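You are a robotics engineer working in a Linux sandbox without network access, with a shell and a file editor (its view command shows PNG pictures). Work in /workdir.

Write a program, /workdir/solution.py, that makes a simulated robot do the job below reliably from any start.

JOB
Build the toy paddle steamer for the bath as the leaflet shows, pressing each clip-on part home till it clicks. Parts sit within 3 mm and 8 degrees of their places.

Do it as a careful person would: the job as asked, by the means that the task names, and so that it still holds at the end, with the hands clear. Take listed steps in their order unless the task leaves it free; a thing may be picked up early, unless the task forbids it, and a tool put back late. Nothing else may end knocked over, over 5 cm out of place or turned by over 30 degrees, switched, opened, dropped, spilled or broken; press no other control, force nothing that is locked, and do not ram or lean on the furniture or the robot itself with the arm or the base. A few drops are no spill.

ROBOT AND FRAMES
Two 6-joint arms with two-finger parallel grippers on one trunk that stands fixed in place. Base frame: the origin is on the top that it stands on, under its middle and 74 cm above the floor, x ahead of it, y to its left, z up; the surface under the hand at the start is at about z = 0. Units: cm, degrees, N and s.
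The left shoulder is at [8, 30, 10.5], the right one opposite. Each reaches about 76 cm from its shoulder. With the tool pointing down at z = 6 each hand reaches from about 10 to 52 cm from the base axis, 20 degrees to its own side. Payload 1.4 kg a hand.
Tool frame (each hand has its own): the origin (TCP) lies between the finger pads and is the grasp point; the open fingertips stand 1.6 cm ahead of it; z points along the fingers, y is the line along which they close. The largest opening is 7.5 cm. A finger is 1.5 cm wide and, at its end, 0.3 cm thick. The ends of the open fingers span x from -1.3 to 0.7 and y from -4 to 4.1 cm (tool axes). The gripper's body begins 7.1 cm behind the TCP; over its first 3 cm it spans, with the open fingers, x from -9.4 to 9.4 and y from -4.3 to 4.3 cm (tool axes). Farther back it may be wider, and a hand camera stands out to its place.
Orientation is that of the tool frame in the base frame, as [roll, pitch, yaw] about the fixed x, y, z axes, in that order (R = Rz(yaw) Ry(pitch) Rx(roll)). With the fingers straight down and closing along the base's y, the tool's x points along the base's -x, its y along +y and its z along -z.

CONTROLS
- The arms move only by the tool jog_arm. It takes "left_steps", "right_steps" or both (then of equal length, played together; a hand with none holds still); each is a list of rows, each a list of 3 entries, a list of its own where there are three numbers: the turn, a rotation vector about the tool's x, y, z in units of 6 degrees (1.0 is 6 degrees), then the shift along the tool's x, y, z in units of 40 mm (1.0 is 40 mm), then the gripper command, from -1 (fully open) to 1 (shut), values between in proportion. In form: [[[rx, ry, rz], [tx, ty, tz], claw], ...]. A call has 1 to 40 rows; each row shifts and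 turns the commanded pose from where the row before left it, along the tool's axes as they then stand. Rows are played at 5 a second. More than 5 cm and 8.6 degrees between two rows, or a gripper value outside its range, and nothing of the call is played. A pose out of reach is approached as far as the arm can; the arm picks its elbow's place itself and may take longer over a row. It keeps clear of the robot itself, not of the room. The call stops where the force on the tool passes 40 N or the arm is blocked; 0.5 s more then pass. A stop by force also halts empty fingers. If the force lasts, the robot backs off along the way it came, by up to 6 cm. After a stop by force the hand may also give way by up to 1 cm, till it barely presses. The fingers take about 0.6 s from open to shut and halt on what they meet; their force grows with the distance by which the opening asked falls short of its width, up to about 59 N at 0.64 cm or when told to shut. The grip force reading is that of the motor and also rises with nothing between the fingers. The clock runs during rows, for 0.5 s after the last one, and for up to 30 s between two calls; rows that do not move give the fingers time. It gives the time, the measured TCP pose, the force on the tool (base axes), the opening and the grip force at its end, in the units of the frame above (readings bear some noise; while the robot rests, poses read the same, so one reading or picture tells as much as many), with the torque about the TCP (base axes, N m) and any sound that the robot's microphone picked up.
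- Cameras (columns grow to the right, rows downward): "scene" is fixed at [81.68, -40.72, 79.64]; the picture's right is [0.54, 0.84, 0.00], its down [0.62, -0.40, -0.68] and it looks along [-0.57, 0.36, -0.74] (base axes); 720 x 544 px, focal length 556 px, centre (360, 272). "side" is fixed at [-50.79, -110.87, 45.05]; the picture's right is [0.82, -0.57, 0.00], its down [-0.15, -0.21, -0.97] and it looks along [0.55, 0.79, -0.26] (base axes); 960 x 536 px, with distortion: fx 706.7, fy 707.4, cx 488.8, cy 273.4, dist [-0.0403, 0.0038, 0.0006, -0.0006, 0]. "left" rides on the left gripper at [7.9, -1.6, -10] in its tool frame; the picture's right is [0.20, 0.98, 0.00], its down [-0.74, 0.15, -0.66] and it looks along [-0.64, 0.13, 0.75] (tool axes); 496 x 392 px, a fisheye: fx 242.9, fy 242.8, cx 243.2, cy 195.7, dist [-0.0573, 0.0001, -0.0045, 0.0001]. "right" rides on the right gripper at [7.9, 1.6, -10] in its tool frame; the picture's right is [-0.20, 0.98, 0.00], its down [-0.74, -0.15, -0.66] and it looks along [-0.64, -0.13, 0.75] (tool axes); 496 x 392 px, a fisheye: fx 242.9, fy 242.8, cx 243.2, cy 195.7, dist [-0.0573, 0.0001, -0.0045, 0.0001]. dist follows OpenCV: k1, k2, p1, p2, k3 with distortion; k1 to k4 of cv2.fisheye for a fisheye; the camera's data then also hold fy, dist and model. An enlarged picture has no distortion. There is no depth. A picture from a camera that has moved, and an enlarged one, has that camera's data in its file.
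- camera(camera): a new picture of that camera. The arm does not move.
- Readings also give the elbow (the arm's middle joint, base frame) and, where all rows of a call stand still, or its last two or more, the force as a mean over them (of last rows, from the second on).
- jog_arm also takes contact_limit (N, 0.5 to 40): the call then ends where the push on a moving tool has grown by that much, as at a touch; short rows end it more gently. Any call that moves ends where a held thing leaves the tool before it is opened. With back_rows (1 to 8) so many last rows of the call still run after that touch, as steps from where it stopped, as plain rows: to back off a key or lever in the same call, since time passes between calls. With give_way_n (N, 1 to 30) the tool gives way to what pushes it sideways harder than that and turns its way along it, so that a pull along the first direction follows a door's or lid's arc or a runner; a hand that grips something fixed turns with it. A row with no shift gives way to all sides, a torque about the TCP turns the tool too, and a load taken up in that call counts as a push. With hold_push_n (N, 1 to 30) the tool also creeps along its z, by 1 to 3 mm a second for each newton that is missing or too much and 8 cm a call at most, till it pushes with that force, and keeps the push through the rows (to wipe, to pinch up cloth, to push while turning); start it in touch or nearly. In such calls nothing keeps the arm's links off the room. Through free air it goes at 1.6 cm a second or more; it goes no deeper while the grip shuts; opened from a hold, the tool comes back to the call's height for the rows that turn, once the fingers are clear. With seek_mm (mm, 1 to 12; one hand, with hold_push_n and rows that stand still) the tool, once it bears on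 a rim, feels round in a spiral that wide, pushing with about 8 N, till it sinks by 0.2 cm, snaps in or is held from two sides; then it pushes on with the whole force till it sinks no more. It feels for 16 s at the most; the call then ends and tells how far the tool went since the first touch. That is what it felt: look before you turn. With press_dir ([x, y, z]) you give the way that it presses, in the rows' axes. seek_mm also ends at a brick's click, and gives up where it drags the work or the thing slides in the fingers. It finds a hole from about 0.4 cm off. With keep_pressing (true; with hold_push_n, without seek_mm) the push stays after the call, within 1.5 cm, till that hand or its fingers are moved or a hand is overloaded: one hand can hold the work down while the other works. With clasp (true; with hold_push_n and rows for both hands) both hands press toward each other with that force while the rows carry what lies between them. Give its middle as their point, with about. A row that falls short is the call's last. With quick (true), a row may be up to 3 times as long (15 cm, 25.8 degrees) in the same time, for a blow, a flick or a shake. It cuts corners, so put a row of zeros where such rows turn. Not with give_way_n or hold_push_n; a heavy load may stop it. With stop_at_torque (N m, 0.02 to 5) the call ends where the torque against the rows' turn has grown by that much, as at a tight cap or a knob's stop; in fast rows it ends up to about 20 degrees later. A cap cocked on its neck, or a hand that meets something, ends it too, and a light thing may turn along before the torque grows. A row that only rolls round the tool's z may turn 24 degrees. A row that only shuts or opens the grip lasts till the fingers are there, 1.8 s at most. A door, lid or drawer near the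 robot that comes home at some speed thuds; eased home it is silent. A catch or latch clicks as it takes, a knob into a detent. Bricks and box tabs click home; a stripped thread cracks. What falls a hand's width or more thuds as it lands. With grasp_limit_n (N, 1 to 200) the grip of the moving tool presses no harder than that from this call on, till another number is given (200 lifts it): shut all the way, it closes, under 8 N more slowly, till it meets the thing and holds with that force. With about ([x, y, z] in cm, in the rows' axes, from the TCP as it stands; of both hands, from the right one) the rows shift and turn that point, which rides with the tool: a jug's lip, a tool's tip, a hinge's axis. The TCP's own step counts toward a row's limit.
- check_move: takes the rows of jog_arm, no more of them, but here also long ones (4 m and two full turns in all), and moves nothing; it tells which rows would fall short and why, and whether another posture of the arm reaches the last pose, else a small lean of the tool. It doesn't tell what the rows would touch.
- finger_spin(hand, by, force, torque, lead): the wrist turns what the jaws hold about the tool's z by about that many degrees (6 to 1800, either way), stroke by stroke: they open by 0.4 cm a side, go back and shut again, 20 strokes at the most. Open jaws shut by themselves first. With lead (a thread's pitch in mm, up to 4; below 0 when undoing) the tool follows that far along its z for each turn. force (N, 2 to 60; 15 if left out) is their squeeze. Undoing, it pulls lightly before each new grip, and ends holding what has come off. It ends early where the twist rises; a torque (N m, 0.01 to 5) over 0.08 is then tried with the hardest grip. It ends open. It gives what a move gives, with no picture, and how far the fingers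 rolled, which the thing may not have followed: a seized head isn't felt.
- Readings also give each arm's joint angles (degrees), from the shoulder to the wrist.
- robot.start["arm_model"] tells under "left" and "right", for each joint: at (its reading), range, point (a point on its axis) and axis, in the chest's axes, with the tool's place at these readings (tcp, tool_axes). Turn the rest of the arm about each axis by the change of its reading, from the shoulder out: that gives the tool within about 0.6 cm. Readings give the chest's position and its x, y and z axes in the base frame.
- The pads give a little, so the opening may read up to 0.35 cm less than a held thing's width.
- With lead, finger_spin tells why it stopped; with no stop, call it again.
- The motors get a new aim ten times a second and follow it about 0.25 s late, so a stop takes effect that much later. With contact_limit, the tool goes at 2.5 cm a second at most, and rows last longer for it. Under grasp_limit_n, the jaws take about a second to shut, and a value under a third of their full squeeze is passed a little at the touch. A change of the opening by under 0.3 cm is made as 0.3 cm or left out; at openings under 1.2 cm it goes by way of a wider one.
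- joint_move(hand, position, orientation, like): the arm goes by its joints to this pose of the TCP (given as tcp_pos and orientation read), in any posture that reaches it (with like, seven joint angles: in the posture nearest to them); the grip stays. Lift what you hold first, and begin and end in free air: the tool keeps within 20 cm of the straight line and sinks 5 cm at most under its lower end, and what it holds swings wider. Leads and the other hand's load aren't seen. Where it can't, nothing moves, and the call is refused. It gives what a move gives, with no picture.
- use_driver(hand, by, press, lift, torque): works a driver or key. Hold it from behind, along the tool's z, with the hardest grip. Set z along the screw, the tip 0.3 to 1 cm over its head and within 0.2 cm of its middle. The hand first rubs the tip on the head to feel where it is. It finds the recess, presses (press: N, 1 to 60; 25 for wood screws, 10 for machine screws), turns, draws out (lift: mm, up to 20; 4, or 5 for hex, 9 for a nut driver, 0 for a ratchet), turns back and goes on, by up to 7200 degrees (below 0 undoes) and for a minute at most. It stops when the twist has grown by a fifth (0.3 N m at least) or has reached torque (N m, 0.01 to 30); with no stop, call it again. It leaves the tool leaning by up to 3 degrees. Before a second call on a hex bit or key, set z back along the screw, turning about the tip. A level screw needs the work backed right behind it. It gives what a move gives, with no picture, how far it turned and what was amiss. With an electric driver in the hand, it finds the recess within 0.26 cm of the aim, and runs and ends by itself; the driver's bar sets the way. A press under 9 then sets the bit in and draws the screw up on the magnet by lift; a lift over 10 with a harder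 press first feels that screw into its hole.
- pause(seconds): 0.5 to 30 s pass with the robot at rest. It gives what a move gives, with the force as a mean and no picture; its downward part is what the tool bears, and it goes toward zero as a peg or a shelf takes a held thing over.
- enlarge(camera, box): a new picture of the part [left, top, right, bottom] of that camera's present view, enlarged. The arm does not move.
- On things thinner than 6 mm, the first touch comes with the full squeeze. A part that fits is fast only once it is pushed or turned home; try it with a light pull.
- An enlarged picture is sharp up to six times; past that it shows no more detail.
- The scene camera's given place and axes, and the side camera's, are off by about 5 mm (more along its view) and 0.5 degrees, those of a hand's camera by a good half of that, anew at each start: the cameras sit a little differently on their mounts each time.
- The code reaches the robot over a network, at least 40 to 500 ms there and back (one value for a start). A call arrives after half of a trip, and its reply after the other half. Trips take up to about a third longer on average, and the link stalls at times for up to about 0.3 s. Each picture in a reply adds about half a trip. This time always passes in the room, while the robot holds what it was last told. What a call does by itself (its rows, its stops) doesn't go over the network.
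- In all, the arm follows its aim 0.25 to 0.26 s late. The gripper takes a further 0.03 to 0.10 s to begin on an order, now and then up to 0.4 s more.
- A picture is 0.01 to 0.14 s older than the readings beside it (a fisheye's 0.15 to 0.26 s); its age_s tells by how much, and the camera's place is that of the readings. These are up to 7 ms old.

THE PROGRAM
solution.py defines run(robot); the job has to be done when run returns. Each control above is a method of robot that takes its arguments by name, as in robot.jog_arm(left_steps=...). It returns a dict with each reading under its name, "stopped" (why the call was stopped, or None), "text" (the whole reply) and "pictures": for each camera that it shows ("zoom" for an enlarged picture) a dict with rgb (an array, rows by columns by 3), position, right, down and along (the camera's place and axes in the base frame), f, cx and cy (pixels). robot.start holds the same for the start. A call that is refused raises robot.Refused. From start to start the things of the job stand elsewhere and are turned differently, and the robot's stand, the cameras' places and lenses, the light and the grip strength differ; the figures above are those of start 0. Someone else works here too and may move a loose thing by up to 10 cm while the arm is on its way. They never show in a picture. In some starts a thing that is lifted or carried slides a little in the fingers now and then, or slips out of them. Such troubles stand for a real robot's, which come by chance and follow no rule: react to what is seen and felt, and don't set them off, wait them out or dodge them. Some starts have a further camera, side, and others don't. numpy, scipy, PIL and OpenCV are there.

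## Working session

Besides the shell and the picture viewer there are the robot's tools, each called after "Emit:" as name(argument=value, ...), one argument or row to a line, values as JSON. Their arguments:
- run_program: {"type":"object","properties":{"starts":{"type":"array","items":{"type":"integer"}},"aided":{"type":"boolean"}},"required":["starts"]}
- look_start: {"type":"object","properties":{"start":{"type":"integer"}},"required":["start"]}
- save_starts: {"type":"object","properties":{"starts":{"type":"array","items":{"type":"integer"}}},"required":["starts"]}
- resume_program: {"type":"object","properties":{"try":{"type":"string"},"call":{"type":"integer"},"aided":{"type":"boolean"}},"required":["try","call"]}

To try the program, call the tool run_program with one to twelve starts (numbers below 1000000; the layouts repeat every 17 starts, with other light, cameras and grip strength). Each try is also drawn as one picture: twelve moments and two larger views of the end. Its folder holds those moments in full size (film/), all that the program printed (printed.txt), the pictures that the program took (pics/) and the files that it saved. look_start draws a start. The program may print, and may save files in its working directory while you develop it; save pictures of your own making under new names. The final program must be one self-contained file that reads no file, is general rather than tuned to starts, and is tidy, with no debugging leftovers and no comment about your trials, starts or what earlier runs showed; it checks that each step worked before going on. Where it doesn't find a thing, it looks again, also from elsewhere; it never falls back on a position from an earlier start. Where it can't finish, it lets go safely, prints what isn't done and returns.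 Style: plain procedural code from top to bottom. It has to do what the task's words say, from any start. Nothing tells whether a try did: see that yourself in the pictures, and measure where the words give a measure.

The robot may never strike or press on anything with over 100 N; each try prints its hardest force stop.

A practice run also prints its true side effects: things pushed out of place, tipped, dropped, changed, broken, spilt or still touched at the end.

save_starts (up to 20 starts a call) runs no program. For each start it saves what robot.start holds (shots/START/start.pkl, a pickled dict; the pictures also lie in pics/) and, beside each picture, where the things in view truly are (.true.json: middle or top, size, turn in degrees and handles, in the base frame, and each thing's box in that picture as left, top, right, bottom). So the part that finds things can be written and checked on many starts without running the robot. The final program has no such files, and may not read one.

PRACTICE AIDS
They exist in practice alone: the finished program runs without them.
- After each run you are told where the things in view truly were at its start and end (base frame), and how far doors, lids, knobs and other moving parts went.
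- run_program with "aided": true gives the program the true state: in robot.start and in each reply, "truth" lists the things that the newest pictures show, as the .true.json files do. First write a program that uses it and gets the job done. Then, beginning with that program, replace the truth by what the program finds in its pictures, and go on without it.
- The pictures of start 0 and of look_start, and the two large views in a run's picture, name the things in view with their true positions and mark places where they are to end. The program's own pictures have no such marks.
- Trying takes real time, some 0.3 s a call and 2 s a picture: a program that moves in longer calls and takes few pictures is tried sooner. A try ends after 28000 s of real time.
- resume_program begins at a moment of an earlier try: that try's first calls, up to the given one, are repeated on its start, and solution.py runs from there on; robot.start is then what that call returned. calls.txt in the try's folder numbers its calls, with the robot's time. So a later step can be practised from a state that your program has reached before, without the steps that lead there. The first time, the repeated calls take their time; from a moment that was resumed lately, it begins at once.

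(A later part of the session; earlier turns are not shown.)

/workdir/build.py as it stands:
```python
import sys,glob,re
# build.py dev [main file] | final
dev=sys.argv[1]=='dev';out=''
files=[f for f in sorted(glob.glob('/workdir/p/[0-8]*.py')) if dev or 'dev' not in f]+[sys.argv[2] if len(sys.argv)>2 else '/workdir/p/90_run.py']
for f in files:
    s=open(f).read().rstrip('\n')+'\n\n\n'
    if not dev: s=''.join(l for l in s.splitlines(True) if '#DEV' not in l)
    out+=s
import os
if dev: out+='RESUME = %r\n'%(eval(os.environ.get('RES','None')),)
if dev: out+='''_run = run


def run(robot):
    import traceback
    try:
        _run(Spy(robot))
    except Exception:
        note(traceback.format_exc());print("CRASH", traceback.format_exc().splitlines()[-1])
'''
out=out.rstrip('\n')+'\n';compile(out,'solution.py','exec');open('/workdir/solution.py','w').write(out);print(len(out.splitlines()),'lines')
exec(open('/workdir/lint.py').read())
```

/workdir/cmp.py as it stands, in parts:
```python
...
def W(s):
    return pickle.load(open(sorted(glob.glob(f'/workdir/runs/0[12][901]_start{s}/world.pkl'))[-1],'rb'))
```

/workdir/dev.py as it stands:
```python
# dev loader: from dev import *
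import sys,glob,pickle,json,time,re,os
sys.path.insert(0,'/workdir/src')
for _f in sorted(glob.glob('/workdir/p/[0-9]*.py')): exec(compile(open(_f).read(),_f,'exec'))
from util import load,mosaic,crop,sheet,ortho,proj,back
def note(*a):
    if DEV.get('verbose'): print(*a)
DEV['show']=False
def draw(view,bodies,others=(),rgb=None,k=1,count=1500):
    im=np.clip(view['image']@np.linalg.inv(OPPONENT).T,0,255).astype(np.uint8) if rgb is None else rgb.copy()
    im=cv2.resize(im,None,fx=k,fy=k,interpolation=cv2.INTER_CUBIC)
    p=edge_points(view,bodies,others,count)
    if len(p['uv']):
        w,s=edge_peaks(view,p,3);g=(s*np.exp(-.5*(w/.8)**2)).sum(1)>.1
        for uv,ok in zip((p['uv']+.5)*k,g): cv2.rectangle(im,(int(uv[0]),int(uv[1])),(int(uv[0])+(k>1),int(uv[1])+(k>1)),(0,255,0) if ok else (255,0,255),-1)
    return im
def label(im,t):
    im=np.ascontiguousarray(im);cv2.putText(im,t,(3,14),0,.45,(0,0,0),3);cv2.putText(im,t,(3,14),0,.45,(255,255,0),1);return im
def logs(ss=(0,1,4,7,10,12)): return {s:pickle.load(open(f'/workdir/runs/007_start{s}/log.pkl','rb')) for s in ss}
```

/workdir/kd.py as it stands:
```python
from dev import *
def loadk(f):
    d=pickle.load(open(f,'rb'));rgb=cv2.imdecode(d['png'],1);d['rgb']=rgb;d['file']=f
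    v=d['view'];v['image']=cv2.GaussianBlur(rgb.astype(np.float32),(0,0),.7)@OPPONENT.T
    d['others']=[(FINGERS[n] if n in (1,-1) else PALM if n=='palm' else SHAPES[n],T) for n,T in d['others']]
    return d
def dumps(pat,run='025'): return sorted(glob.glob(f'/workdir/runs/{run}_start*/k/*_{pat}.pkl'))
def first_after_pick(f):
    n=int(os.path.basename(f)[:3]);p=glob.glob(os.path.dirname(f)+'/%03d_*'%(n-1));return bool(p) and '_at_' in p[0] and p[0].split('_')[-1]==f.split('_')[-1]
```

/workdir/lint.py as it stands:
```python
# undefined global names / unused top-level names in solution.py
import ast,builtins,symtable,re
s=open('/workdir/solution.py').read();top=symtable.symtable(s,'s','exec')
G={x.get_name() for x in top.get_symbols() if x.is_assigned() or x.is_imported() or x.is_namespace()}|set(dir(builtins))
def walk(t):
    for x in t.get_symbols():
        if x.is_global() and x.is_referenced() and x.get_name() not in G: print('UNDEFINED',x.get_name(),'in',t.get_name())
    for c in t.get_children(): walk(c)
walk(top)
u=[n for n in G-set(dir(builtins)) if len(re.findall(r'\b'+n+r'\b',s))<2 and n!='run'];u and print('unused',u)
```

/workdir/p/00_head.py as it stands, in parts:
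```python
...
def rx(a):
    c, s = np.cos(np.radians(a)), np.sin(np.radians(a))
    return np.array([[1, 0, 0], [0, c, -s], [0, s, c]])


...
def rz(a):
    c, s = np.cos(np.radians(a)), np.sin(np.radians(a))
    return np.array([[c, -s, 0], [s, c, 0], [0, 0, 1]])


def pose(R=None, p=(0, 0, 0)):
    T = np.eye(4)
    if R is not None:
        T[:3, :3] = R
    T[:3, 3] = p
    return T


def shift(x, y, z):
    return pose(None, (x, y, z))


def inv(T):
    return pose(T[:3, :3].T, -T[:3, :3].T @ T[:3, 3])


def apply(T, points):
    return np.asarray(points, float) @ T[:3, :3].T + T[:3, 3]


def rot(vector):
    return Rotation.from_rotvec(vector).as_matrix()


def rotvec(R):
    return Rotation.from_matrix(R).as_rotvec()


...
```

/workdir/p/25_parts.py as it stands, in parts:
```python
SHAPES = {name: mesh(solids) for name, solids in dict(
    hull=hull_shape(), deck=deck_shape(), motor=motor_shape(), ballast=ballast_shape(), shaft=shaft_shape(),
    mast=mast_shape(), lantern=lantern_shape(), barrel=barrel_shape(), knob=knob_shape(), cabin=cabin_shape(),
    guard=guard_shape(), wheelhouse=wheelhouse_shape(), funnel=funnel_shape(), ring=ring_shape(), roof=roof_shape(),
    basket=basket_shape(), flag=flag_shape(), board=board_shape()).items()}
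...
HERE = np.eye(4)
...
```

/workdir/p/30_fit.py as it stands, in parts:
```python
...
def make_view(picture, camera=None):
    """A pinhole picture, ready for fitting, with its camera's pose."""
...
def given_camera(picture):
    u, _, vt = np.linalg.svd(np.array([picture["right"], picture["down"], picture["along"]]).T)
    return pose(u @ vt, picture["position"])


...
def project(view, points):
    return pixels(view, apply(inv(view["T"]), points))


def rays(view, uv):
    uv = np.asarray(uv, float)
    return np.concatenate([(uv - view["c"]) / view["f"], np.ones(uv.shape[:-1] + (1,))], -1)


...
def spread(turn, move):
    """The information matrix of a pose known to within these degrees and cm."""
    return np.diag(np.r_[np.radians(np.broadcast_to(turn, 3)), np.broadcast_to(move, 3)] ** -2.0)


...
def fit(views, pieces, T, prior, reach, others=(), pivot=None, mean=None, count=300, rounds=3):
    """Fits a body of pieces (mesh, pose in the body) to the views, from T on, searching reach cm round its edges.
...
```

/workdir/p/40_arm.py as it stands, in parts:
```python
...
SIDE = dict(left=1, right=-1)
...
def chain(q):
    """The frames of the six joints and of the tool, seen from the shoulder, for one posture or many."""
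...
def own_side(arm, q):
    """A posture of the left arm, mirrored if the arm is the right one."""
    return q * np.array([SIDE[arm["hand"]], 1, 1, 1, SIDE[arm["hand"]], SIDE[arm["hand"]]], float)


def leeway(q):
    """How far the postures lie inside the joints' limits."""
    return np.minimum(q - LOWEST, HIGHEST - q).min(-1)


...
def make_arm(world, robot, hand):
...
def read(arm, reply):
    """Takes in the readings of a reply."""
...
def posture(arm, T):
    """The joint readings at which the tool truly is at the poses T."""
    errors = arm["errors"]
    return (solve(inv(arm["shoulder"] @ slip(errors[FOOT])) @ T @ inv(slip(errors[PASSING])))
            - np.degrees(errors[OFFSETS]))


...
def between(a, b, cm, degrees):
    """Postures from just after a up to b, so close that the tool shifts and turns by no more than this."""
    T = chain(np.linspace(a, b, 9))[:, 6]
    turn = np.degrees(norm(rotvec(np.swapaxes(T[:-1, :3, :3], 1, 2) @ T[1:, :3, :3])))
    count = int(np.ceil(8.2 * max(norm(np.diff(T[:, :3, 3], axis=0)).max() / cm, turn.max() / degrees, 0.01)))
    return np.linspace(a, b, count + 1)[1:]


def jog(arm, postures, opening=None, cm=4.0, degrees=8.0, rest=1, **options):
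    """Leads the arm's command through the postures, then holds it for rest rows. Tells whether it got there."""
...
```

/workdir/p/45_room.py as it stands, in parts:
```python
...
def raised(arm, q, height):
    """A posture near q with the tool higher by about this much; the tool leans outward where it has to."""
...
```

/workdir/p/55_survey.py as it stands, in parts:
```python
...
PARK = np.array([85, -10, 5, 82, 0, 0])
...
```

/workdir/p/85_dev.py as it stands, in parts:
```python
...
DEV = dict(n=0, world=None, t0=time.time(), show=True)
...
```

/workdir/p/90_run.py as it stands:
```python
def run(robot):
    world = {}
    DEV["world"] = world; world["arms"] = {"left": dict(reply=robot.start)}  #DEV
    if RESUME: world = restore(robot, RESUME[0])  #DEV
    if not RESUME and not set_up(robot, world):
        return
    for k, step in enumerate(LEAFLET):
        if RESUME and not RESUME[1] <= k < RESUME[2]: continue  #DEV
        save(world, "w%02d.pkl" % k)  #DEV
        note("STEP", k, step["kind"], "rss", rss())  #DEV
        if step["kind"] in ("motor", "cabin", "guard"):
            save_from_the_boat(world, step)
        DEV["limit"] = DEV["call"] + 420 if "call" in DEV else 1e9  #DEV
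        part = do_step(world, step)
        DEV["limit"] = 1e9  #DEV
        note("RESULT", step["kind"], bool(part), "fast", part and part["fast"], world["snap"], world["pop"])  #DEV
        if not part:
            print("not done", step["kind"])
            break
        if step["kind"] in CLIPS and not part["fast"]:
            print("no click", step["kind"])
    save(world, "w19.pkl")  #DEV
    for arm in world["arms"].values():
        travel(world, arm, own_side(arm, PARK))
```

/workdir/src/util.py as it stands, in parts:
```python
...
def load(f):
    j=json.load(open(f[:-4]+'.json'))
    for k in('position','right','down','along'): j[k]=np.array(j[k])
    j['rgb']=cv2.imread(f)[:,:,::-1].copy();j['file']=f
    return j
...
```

View /workdir/v/s.jpg

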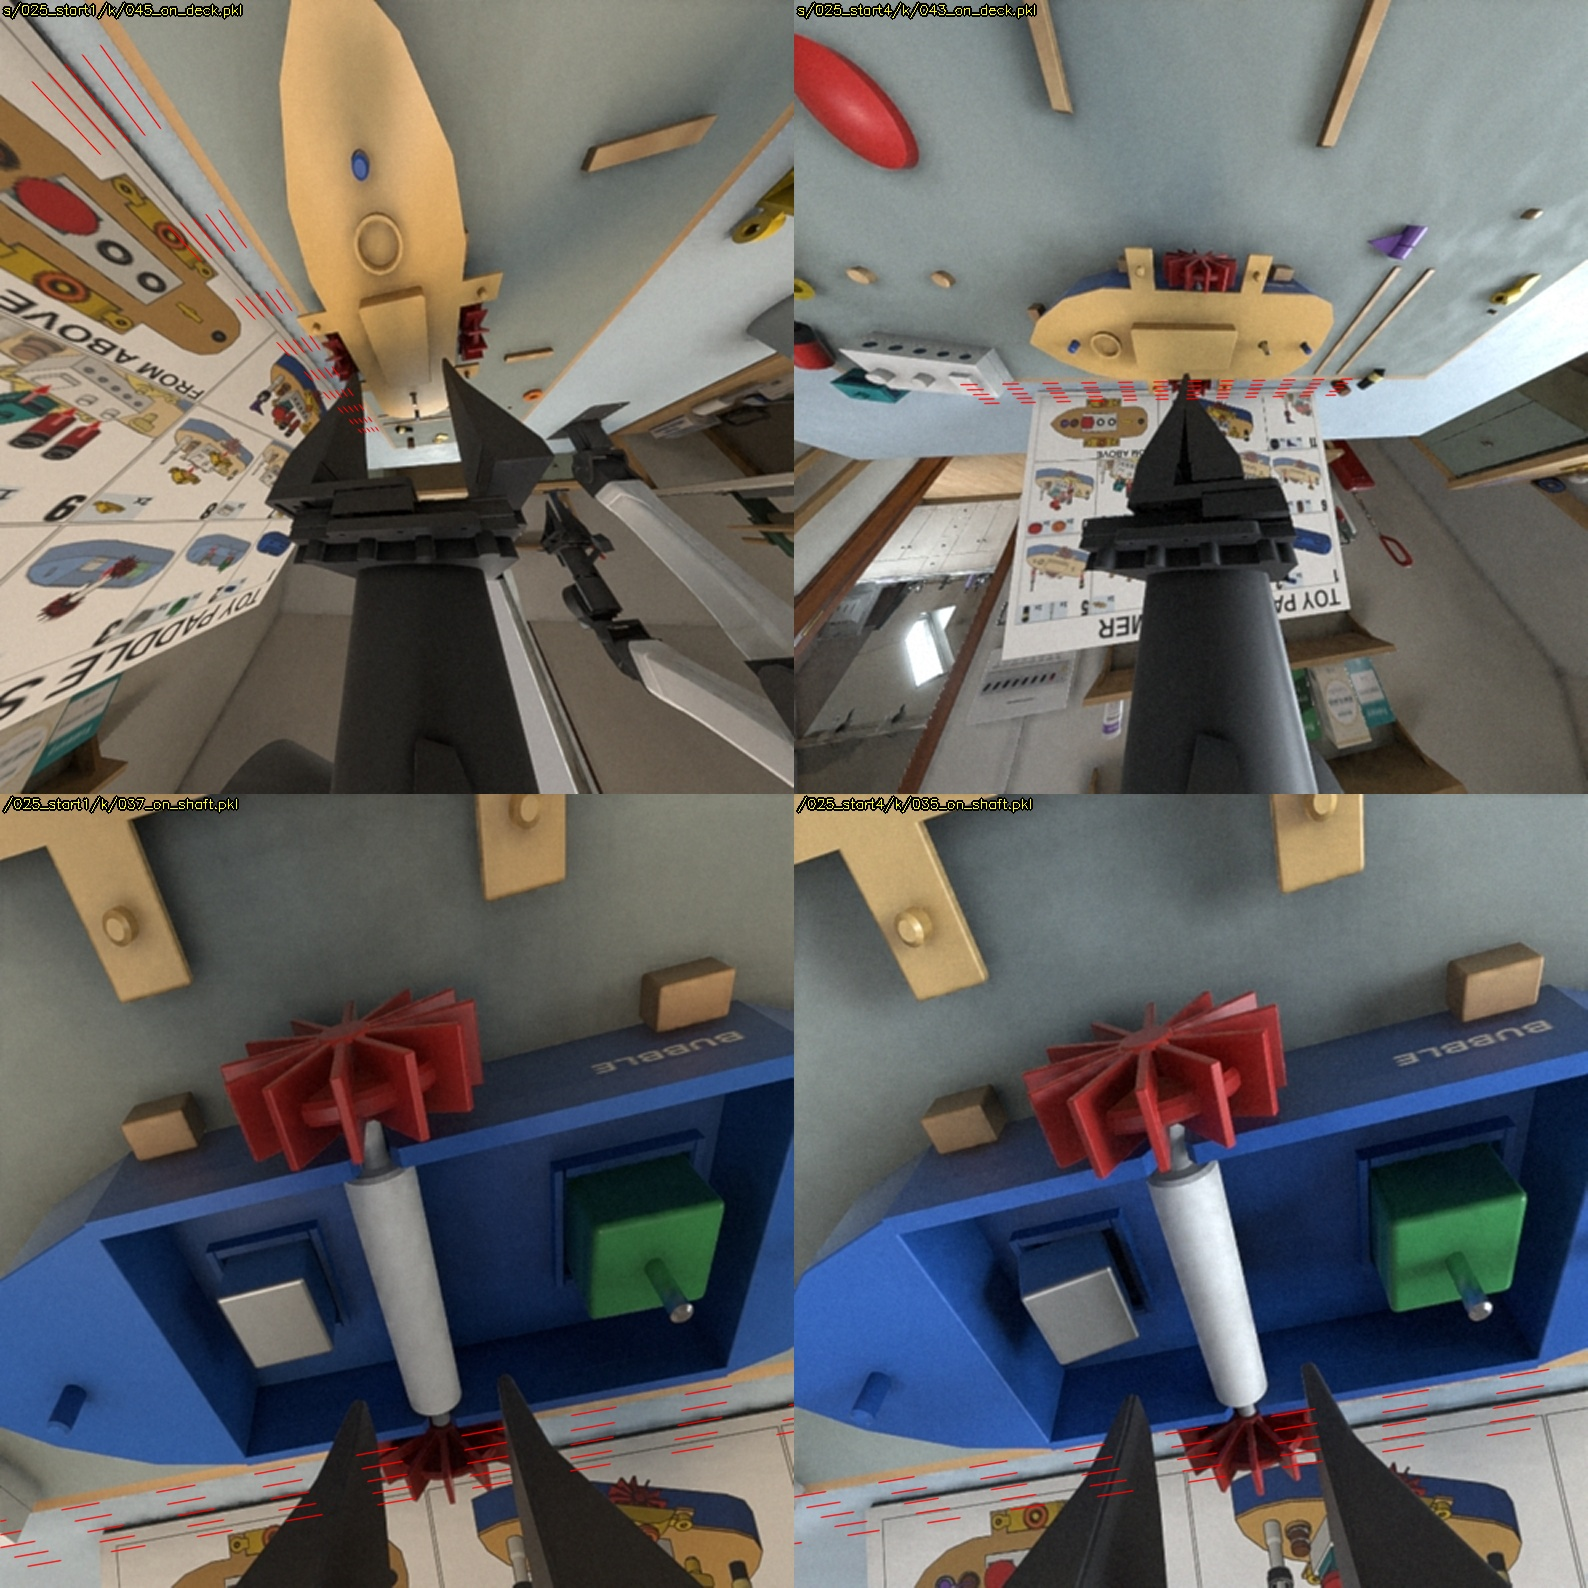

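```bash
cd /workdir && cat > t33.py <<'EOF'
from kd import *
from cmp import W
import json
f=dumps('on_deck')[5];d=loadk(f);B=pickle.load(open(os.path.dirname(f)+'/../w01.pkl','rb'))['boat'];v=d['view'];C=inv(B)@v['T']
def ray(u,vv): return C[:3,:3]@rays(v,np.array([(u-794)/1.6,vv/1.6]))
for b,t in (((1030,393),(1001,659)),((1312,388),(1350,610))):
    r=ray(*b);P=C[:3,3]+r*(-.7-C[2,3])/r[2];r=ray(*t);Q=C[:3,3]+r*(P[0]-C[0,3])/r[0];print(P,Q)
ims=[]
for s in (0,2,3,5,8,11,12,14,15):
    st=pickle.load(open(f'shots/{s}/start.pkl','rb'));p=st['pictures']['scene'];v=make_view(p,given_camera(p));im=cv2.resize(p['rgb'],None,fx=2,fy=2,interpolation=cv2.INTER_CUBIC)
    hx=37.45 if s==0 else 42.45;hy=np.round((W(s)['boat'][1,3]+7.5)/5)*5-7.53;B=pose(rz(-90),(hx,hy,.9))
    M=fit([v],[(SHAPES['board'],B),(SHAPES['hull'],B)],HERE,spread(1,1),1.0,(),B[:3,3],HERE,600,4)['T'];B=M@B
    uv=project(v,apply(B,[(-19.4,11.5,-.7),(18.6,11.5,-.7),(18.6,24,26),(-19.4,24,26)]))*2+.5
    cv2.polylines(im,[np.int32(uv*16)],True,(255,0,255),1,cv2.LINE_AA,4);c=uv.mean(0).astype(int)
    ims.append(label(cv2.getRectSubPix(im,(533,400),(float(c[0]),float(c[1]))),str(s)))
cv2.imwrite('v/s.jpg',np.vstack([np.hstack(ims[i:i+3]) for i in (0,3,6)])[:,:,::-1])
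EOF
python t33.py
```

```text
[21.41 11.76 -0.7 ] [21.41 27.34 25.87]
[-22.01  11.88  -0.7 ] [-22.01  27.07  26.29]
```

View /workdir/v/s.jpg

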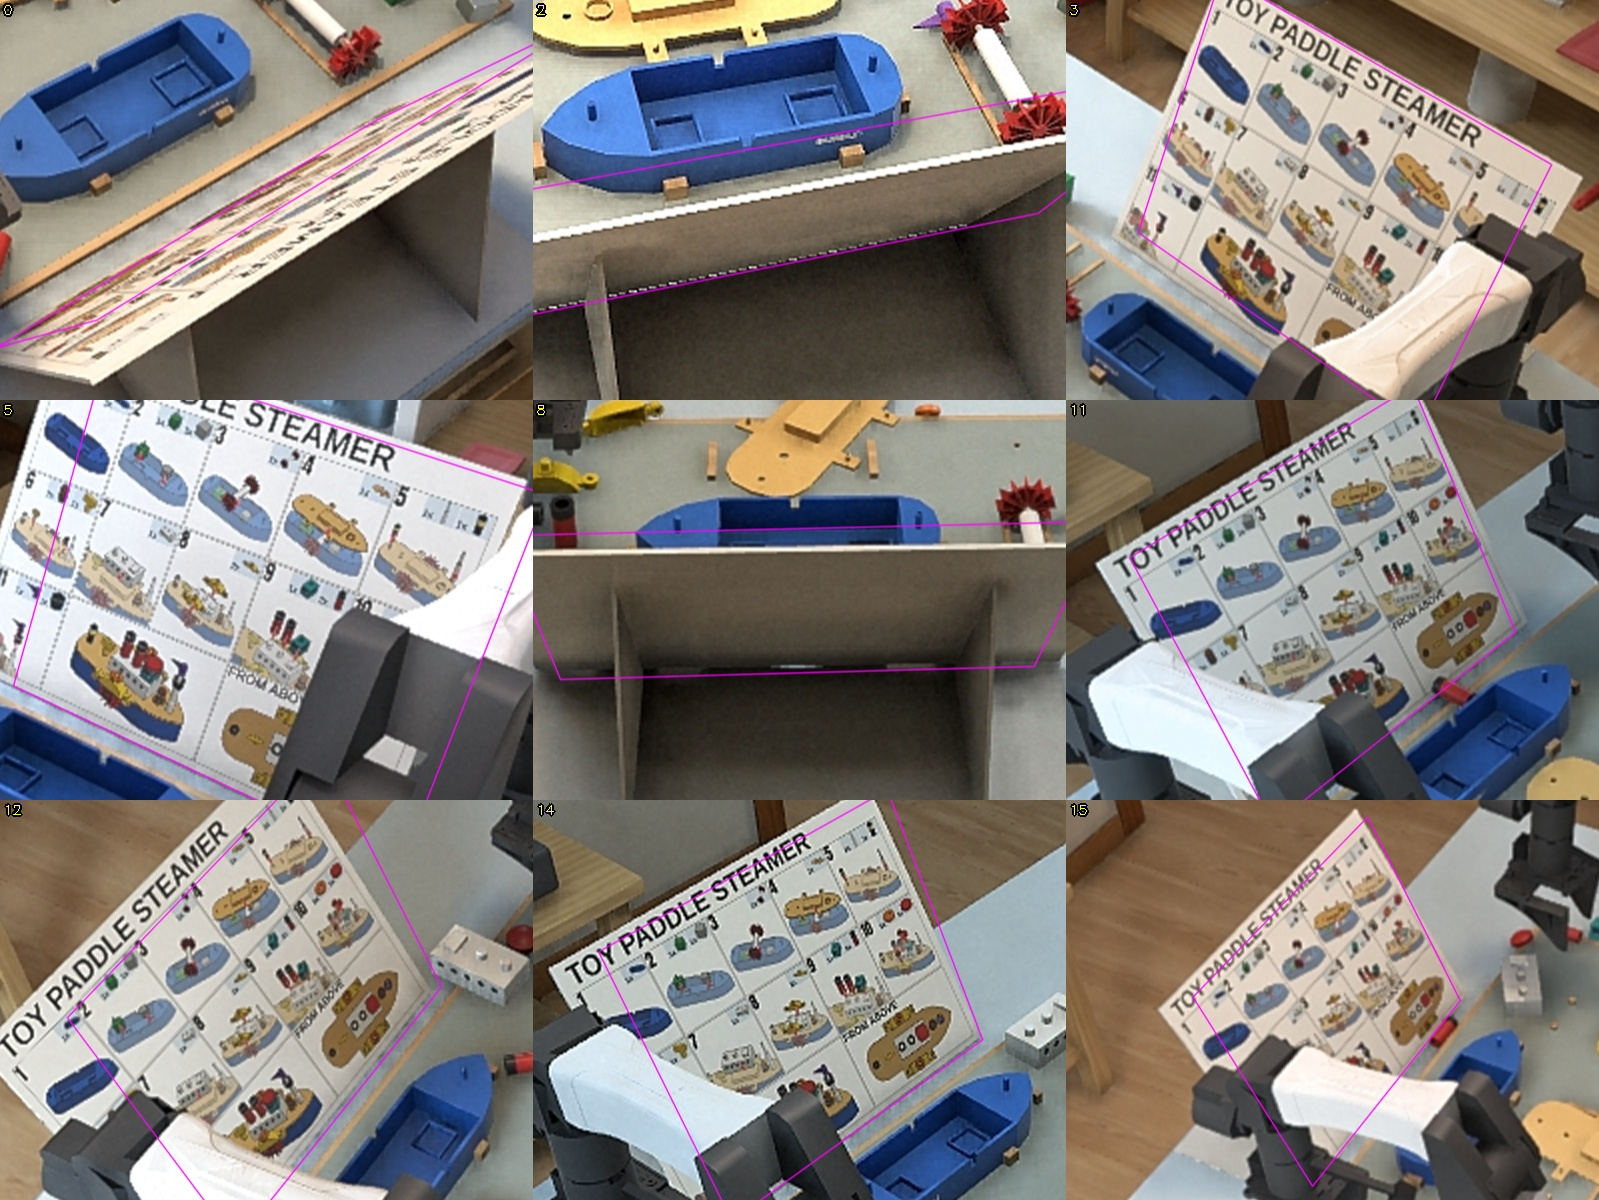

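```bash
cd /workdir && python - <<'EOF'
s=open('t33.py').read()
s=s.replace("for s in (0,2,3,5,8,11,12,14,15):","for s in (0,3,5,12,14,15):").replace("(0,3,6)]","(0,3)]")
s=s.replace("M=fit([v],[(SHAPES['board'],B),(SHAPES['hull'],B)],HERE,spread(1,1),1.0,(),B[:3,3],HERE,600,4)['T'];B=M@B","""r=max((fit([v],[(SHAPES['board'],B),(SHAPES['hull'],B)],shift(a,b,0)@pose(rz(c),B[:3,3]-rz(c)@B[:3,3]),spread((1,1,3),2),1.0,(),B[:3,3],None,600,4) for a in (-2,0,2) for b in (-3,0,3) for c in (-2,2)),key=lambda r:r['support']);B=r['T']@B;print(s,r['support'],B[:3,3])""")
s=s.replace("[(-19.4,11.5,-.7),(18.6,11.5,-.7),(18.6,24,26),(-19.4,24,26)]","[(-22.3,11.6,-.7),(21.5,11.6,-.7),(21.5,27.1,26.1),(-22.3,27.1,26.1)]")
s=s.replace("cv2.getRectSubPix(im,(533,400),(float(c[0]),float(c[1])))","cv2.resize(cv2.getRectSubPix(im,(720,540),(float(c[0]),float(c[1]))),(500,375),interpolation=cv2.INTER_AREA)").replace("(255,0,255),1,","(255,0,255),2,")
open('t33.py','w').write(s)
EOF
python t33.py
```

```text
[21.41 11.76 -0.7 ] [21.41 27.34 25.87]
[-22.01  11.88  -0.7 ] [-22.01  27.07  26.29]
0 0.7314006849930921 [37.62 -6.83  0.69]
3 0.7001925664873947 [41.56 -2.55 -0.93]
5 0.6553434502001693 [41.86  0.73  2.43]
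12 0.6565499982343264 [43.11  1.33  2.05]
14 0.6380247007386874 [41.28 -8.23  0.9 ]
15 0.5846732208410044 [42.03 -1.46  0.87]
```

View /workdir/v/s.jpg

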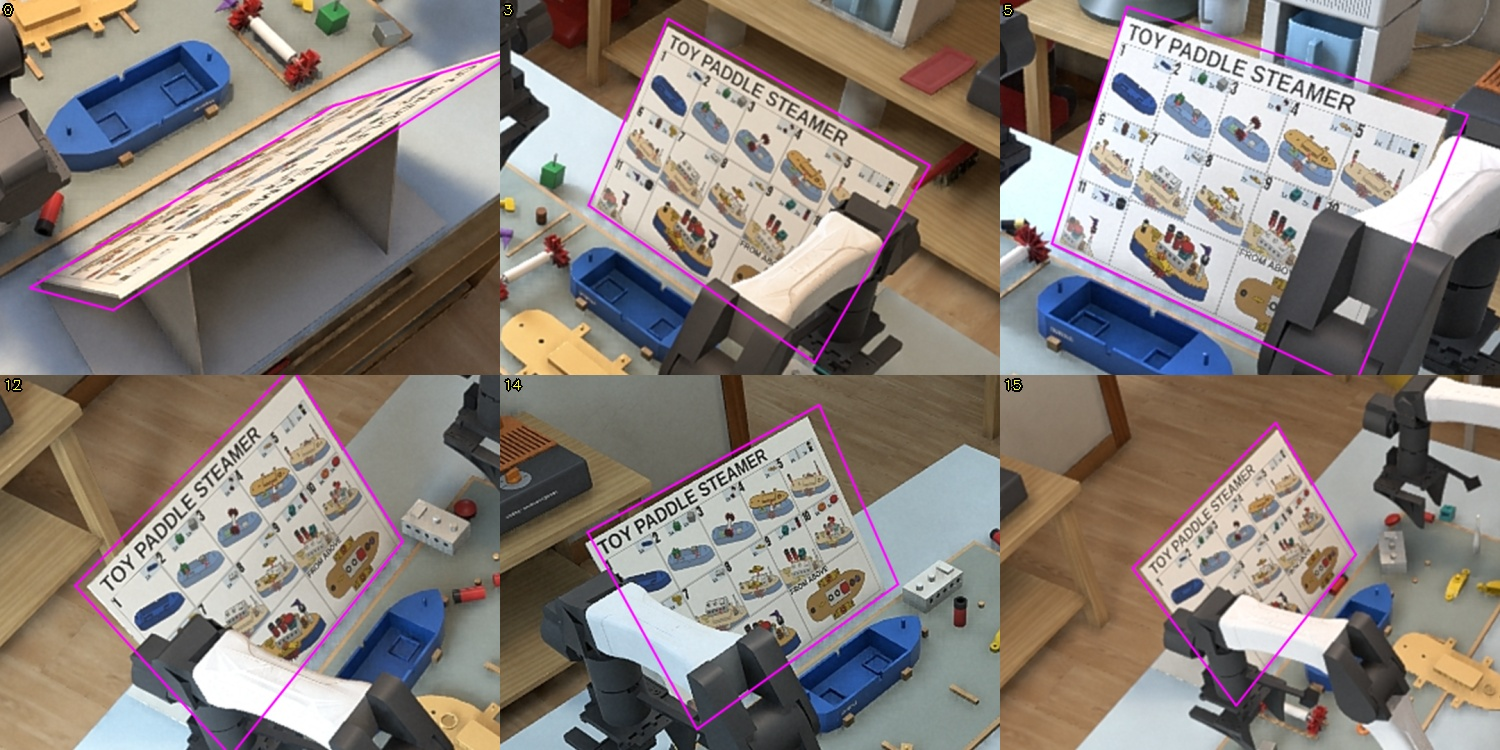

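```bash
cd /workdir && cat > x/selfc.py <<'EOF'
def run(robot):
    world = dict(robot=robot, parts=[], boat=None, leads=[], snap=0, pop=0)
    world["arms"] = {hand: make_arm(world, robot, hand) for hand in SIDE}
    DEV["world"] = world
    left, right = world["arms"].values()
    jog(left, [np.array([0, 0, 5, 70, 0, 0]), own_side(left, PARK)])
    jog(right, [np.array([0, 0, 5, 70, 0, 0]), np.array([0, -10, 5, 75, 0, 0])])
    rng, out = np.random.default_rng(1), []
    while len(out) < 1100:
        mode = len(out) % 3
        c = [(6, -30), (0, 0), (6, 30)][mode]
        a, r = np.radians(rng.uniform(*[(-90, 90), (-90, 60), (-100, -10)][mode])), rng.uniform(5, 20)
        p = np.array([c[0] + r * np.cos(a), c[1] + r * np.sin(a), rng.uniform(1, 6)])
        R = rot(np.r_[rng.normal(0, 0.5, 2), 0]) @ rz(rng.uniform(0, 360)) @ rx(180)
        q = posture(right, pose(R, p))
        if leeway(q) < 1 or R[2, 2] > -0.55: continue
        hi = raised(right, q, 12)
        if mode == 0: hi = (hi + np.r_[q[0], -10, 5, 75, 0, 0]) / 2
        path = np.vstack([right["aim"], between(right["aim"], hi, 8, 20), between(hi, q, 1.0, 5)])
        if len(path) > 41: continue
        T = chain(path)[:, 6]
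        rows = [[(np.degrees(rotvec(D[:3, :3])) / 6).tolist(), (D[:3, 3] / 4).tolist(), 0] for D in [inv(a) @ b for a, b in zip(T, T[1:])]]
        try: text = robot.check_move(right_steps=rows)["text"]
        except robot.Refused as e: text = "REFUSED " + str(e)
        out.append((mode, path, text))
        if len(out) % 50 == 0: pickle.dump(dict(out=out, left=left["q"]), open("self.pkl", "wb"))
EOF
python build.py dev x/selfc.py
```

```text
2593 lines
unused ['do_step', 'RESUME', 'rss', 'restore', 'save', 'save_from_the_boat', 'set_up']
```

Emit:
run_program(
  starts=[0],
)

```text
start 0: the program ran to its end; ended at 170 s after 1102 calls; force stops 0; side effects: none; picture: runs/028_start0/film.png
truly, at the start (base frame, cm): ballast weight middle [45.0, 27.9, 2.1], turned 72.0 degrees; clockwork motor middle [39.2, 23.4, 3.6], turned 88.0 degrees; paddle shaft middle [38.4, 13.4, 3.5], turned -90.0 degrees; boat deck middle [16.9, -7.8, 1.9], turned -97.0 degrees; life ring middle [15.2, 23.1, 0.4], turned 155.0 degrees; life ring middle [19.9, 8.4, 1.3], turned 30.0 degrees; cargo barrel middle [38.0, 33.7, 0.8], turned 1.0 degrees; lookout basket middle [10.6, 14.1, 0.8], turned -42.0 degrees; winding knob middle [34.3, 22.8, 1.5], turned 138.0 degrees; boat cabin middle [40.0, -31.1, 2.9], turned -90.0 degrees; paddle guard middle [26.4, -29.5, 2.4], turned -90.0 degrees; boat funnel middle [43.5, -23.3, 1.9], turned 44.0 degrees; paddle guard middle [20.5, -36.0, 2.1], turned 71.0 degrees; boat funnel middle [45.8, -36.0, 1.8], turned -117.0 degrees; wheelhouse middle [24.9, -49.4, 1.3], turned 92.0 degrees; wheelhouse roof middle [31.4, -46.8, 1.4], turned -131.0 degrees
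truly, at the end (base frame, cm): ballast weight middle [45.0, 27.9, 2.1], turned 72.0 degrees; clockwork motor middle [39.2, 23.4, 3.6], turned 88.0 degrees; paddle shaft middle [38.4, 13.4, 3.5], turned -90.0 degrees; boat deck middle [16.9, -7.8, 1.9], turned -97.0 degrees; life ring middle [15.2, 23.1, 0.4], turned 155.0 degrees; life ring middle [19.9, 8.4, 1.3], turned 30.0 degrees; cargo barrel middle [38.0, 33.7, 0.8], turned 1.0 degrees; lookout basket middle [10.6, 14.1, 0.8], turned -42.0 degrees; winding knob middle [34.3, 22.8, 1.5], turned 138.0 degrees; boat cabin middle [40.0, -31.1, 2.9], turned -90.0 degrees; paddle guard middle [26.4, -29.5, 2.4], turned -90.0 degrees; boat funnel middle [43.5, -23.3, 1.9], turned 44.0 degrees; paddle guard middle [20.5, -36.0, 2.1], turned 71.0 degrees; boat funnel middle [45.8, -36.0, 1.8], turned -117.0 degrees; wheelhouse middle [24.9, -49.4, 1.3], turned 92.0 degrees; wheelhouse roof middle [31.4, -46.8, 1.4], turned -131.0 degrees
```

```bash
cd /workdir && ls && wc -l p/*.py
```

```text
build.py
cmp.py
dev.py
e.py
e1.py
kd.py
kv.py
lg.sh
lint.py
m1.py
o1.txt
o2.txt
p
p_bak025
pics
pics.py
rep.py
runs
shapefit.py
shots
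sm.py
solution.py
src
start0
t1.py
t10.py
t11.py
t12.py
t13.py
t14.py
t15.py
t16.py
t17.py
t18.py
t19.py
t2.py
t20.py
t21.py
t22.py
t23.py
t24.py
t25.py
t26.py
t27.py
t28.py
t3.py
t30.py
t31.py
t32.py
t33.py
t4.py
t5.py
t6.py
t7.py
t8.py
t9.py
v
x
    95 p/00_head.py
   108 p/10_mesh.py
   160 p/20_shapes.py
    29 p/25_parts.py
   202 p/30_fit.py
   200 p/35_search.py
   163 p/40_arm.py
   176 p/45_room.py
   168 p/50_look.py
   301 p/55_survey.py
   192 p/60_grasp.py
   128 p/63_close.py
   221 p/65_hold.py
   215 p/70_seat.py
   120 p/80_job.py
    71 p/85_dev.py
    24 p/90_run.py
  2573 total
```

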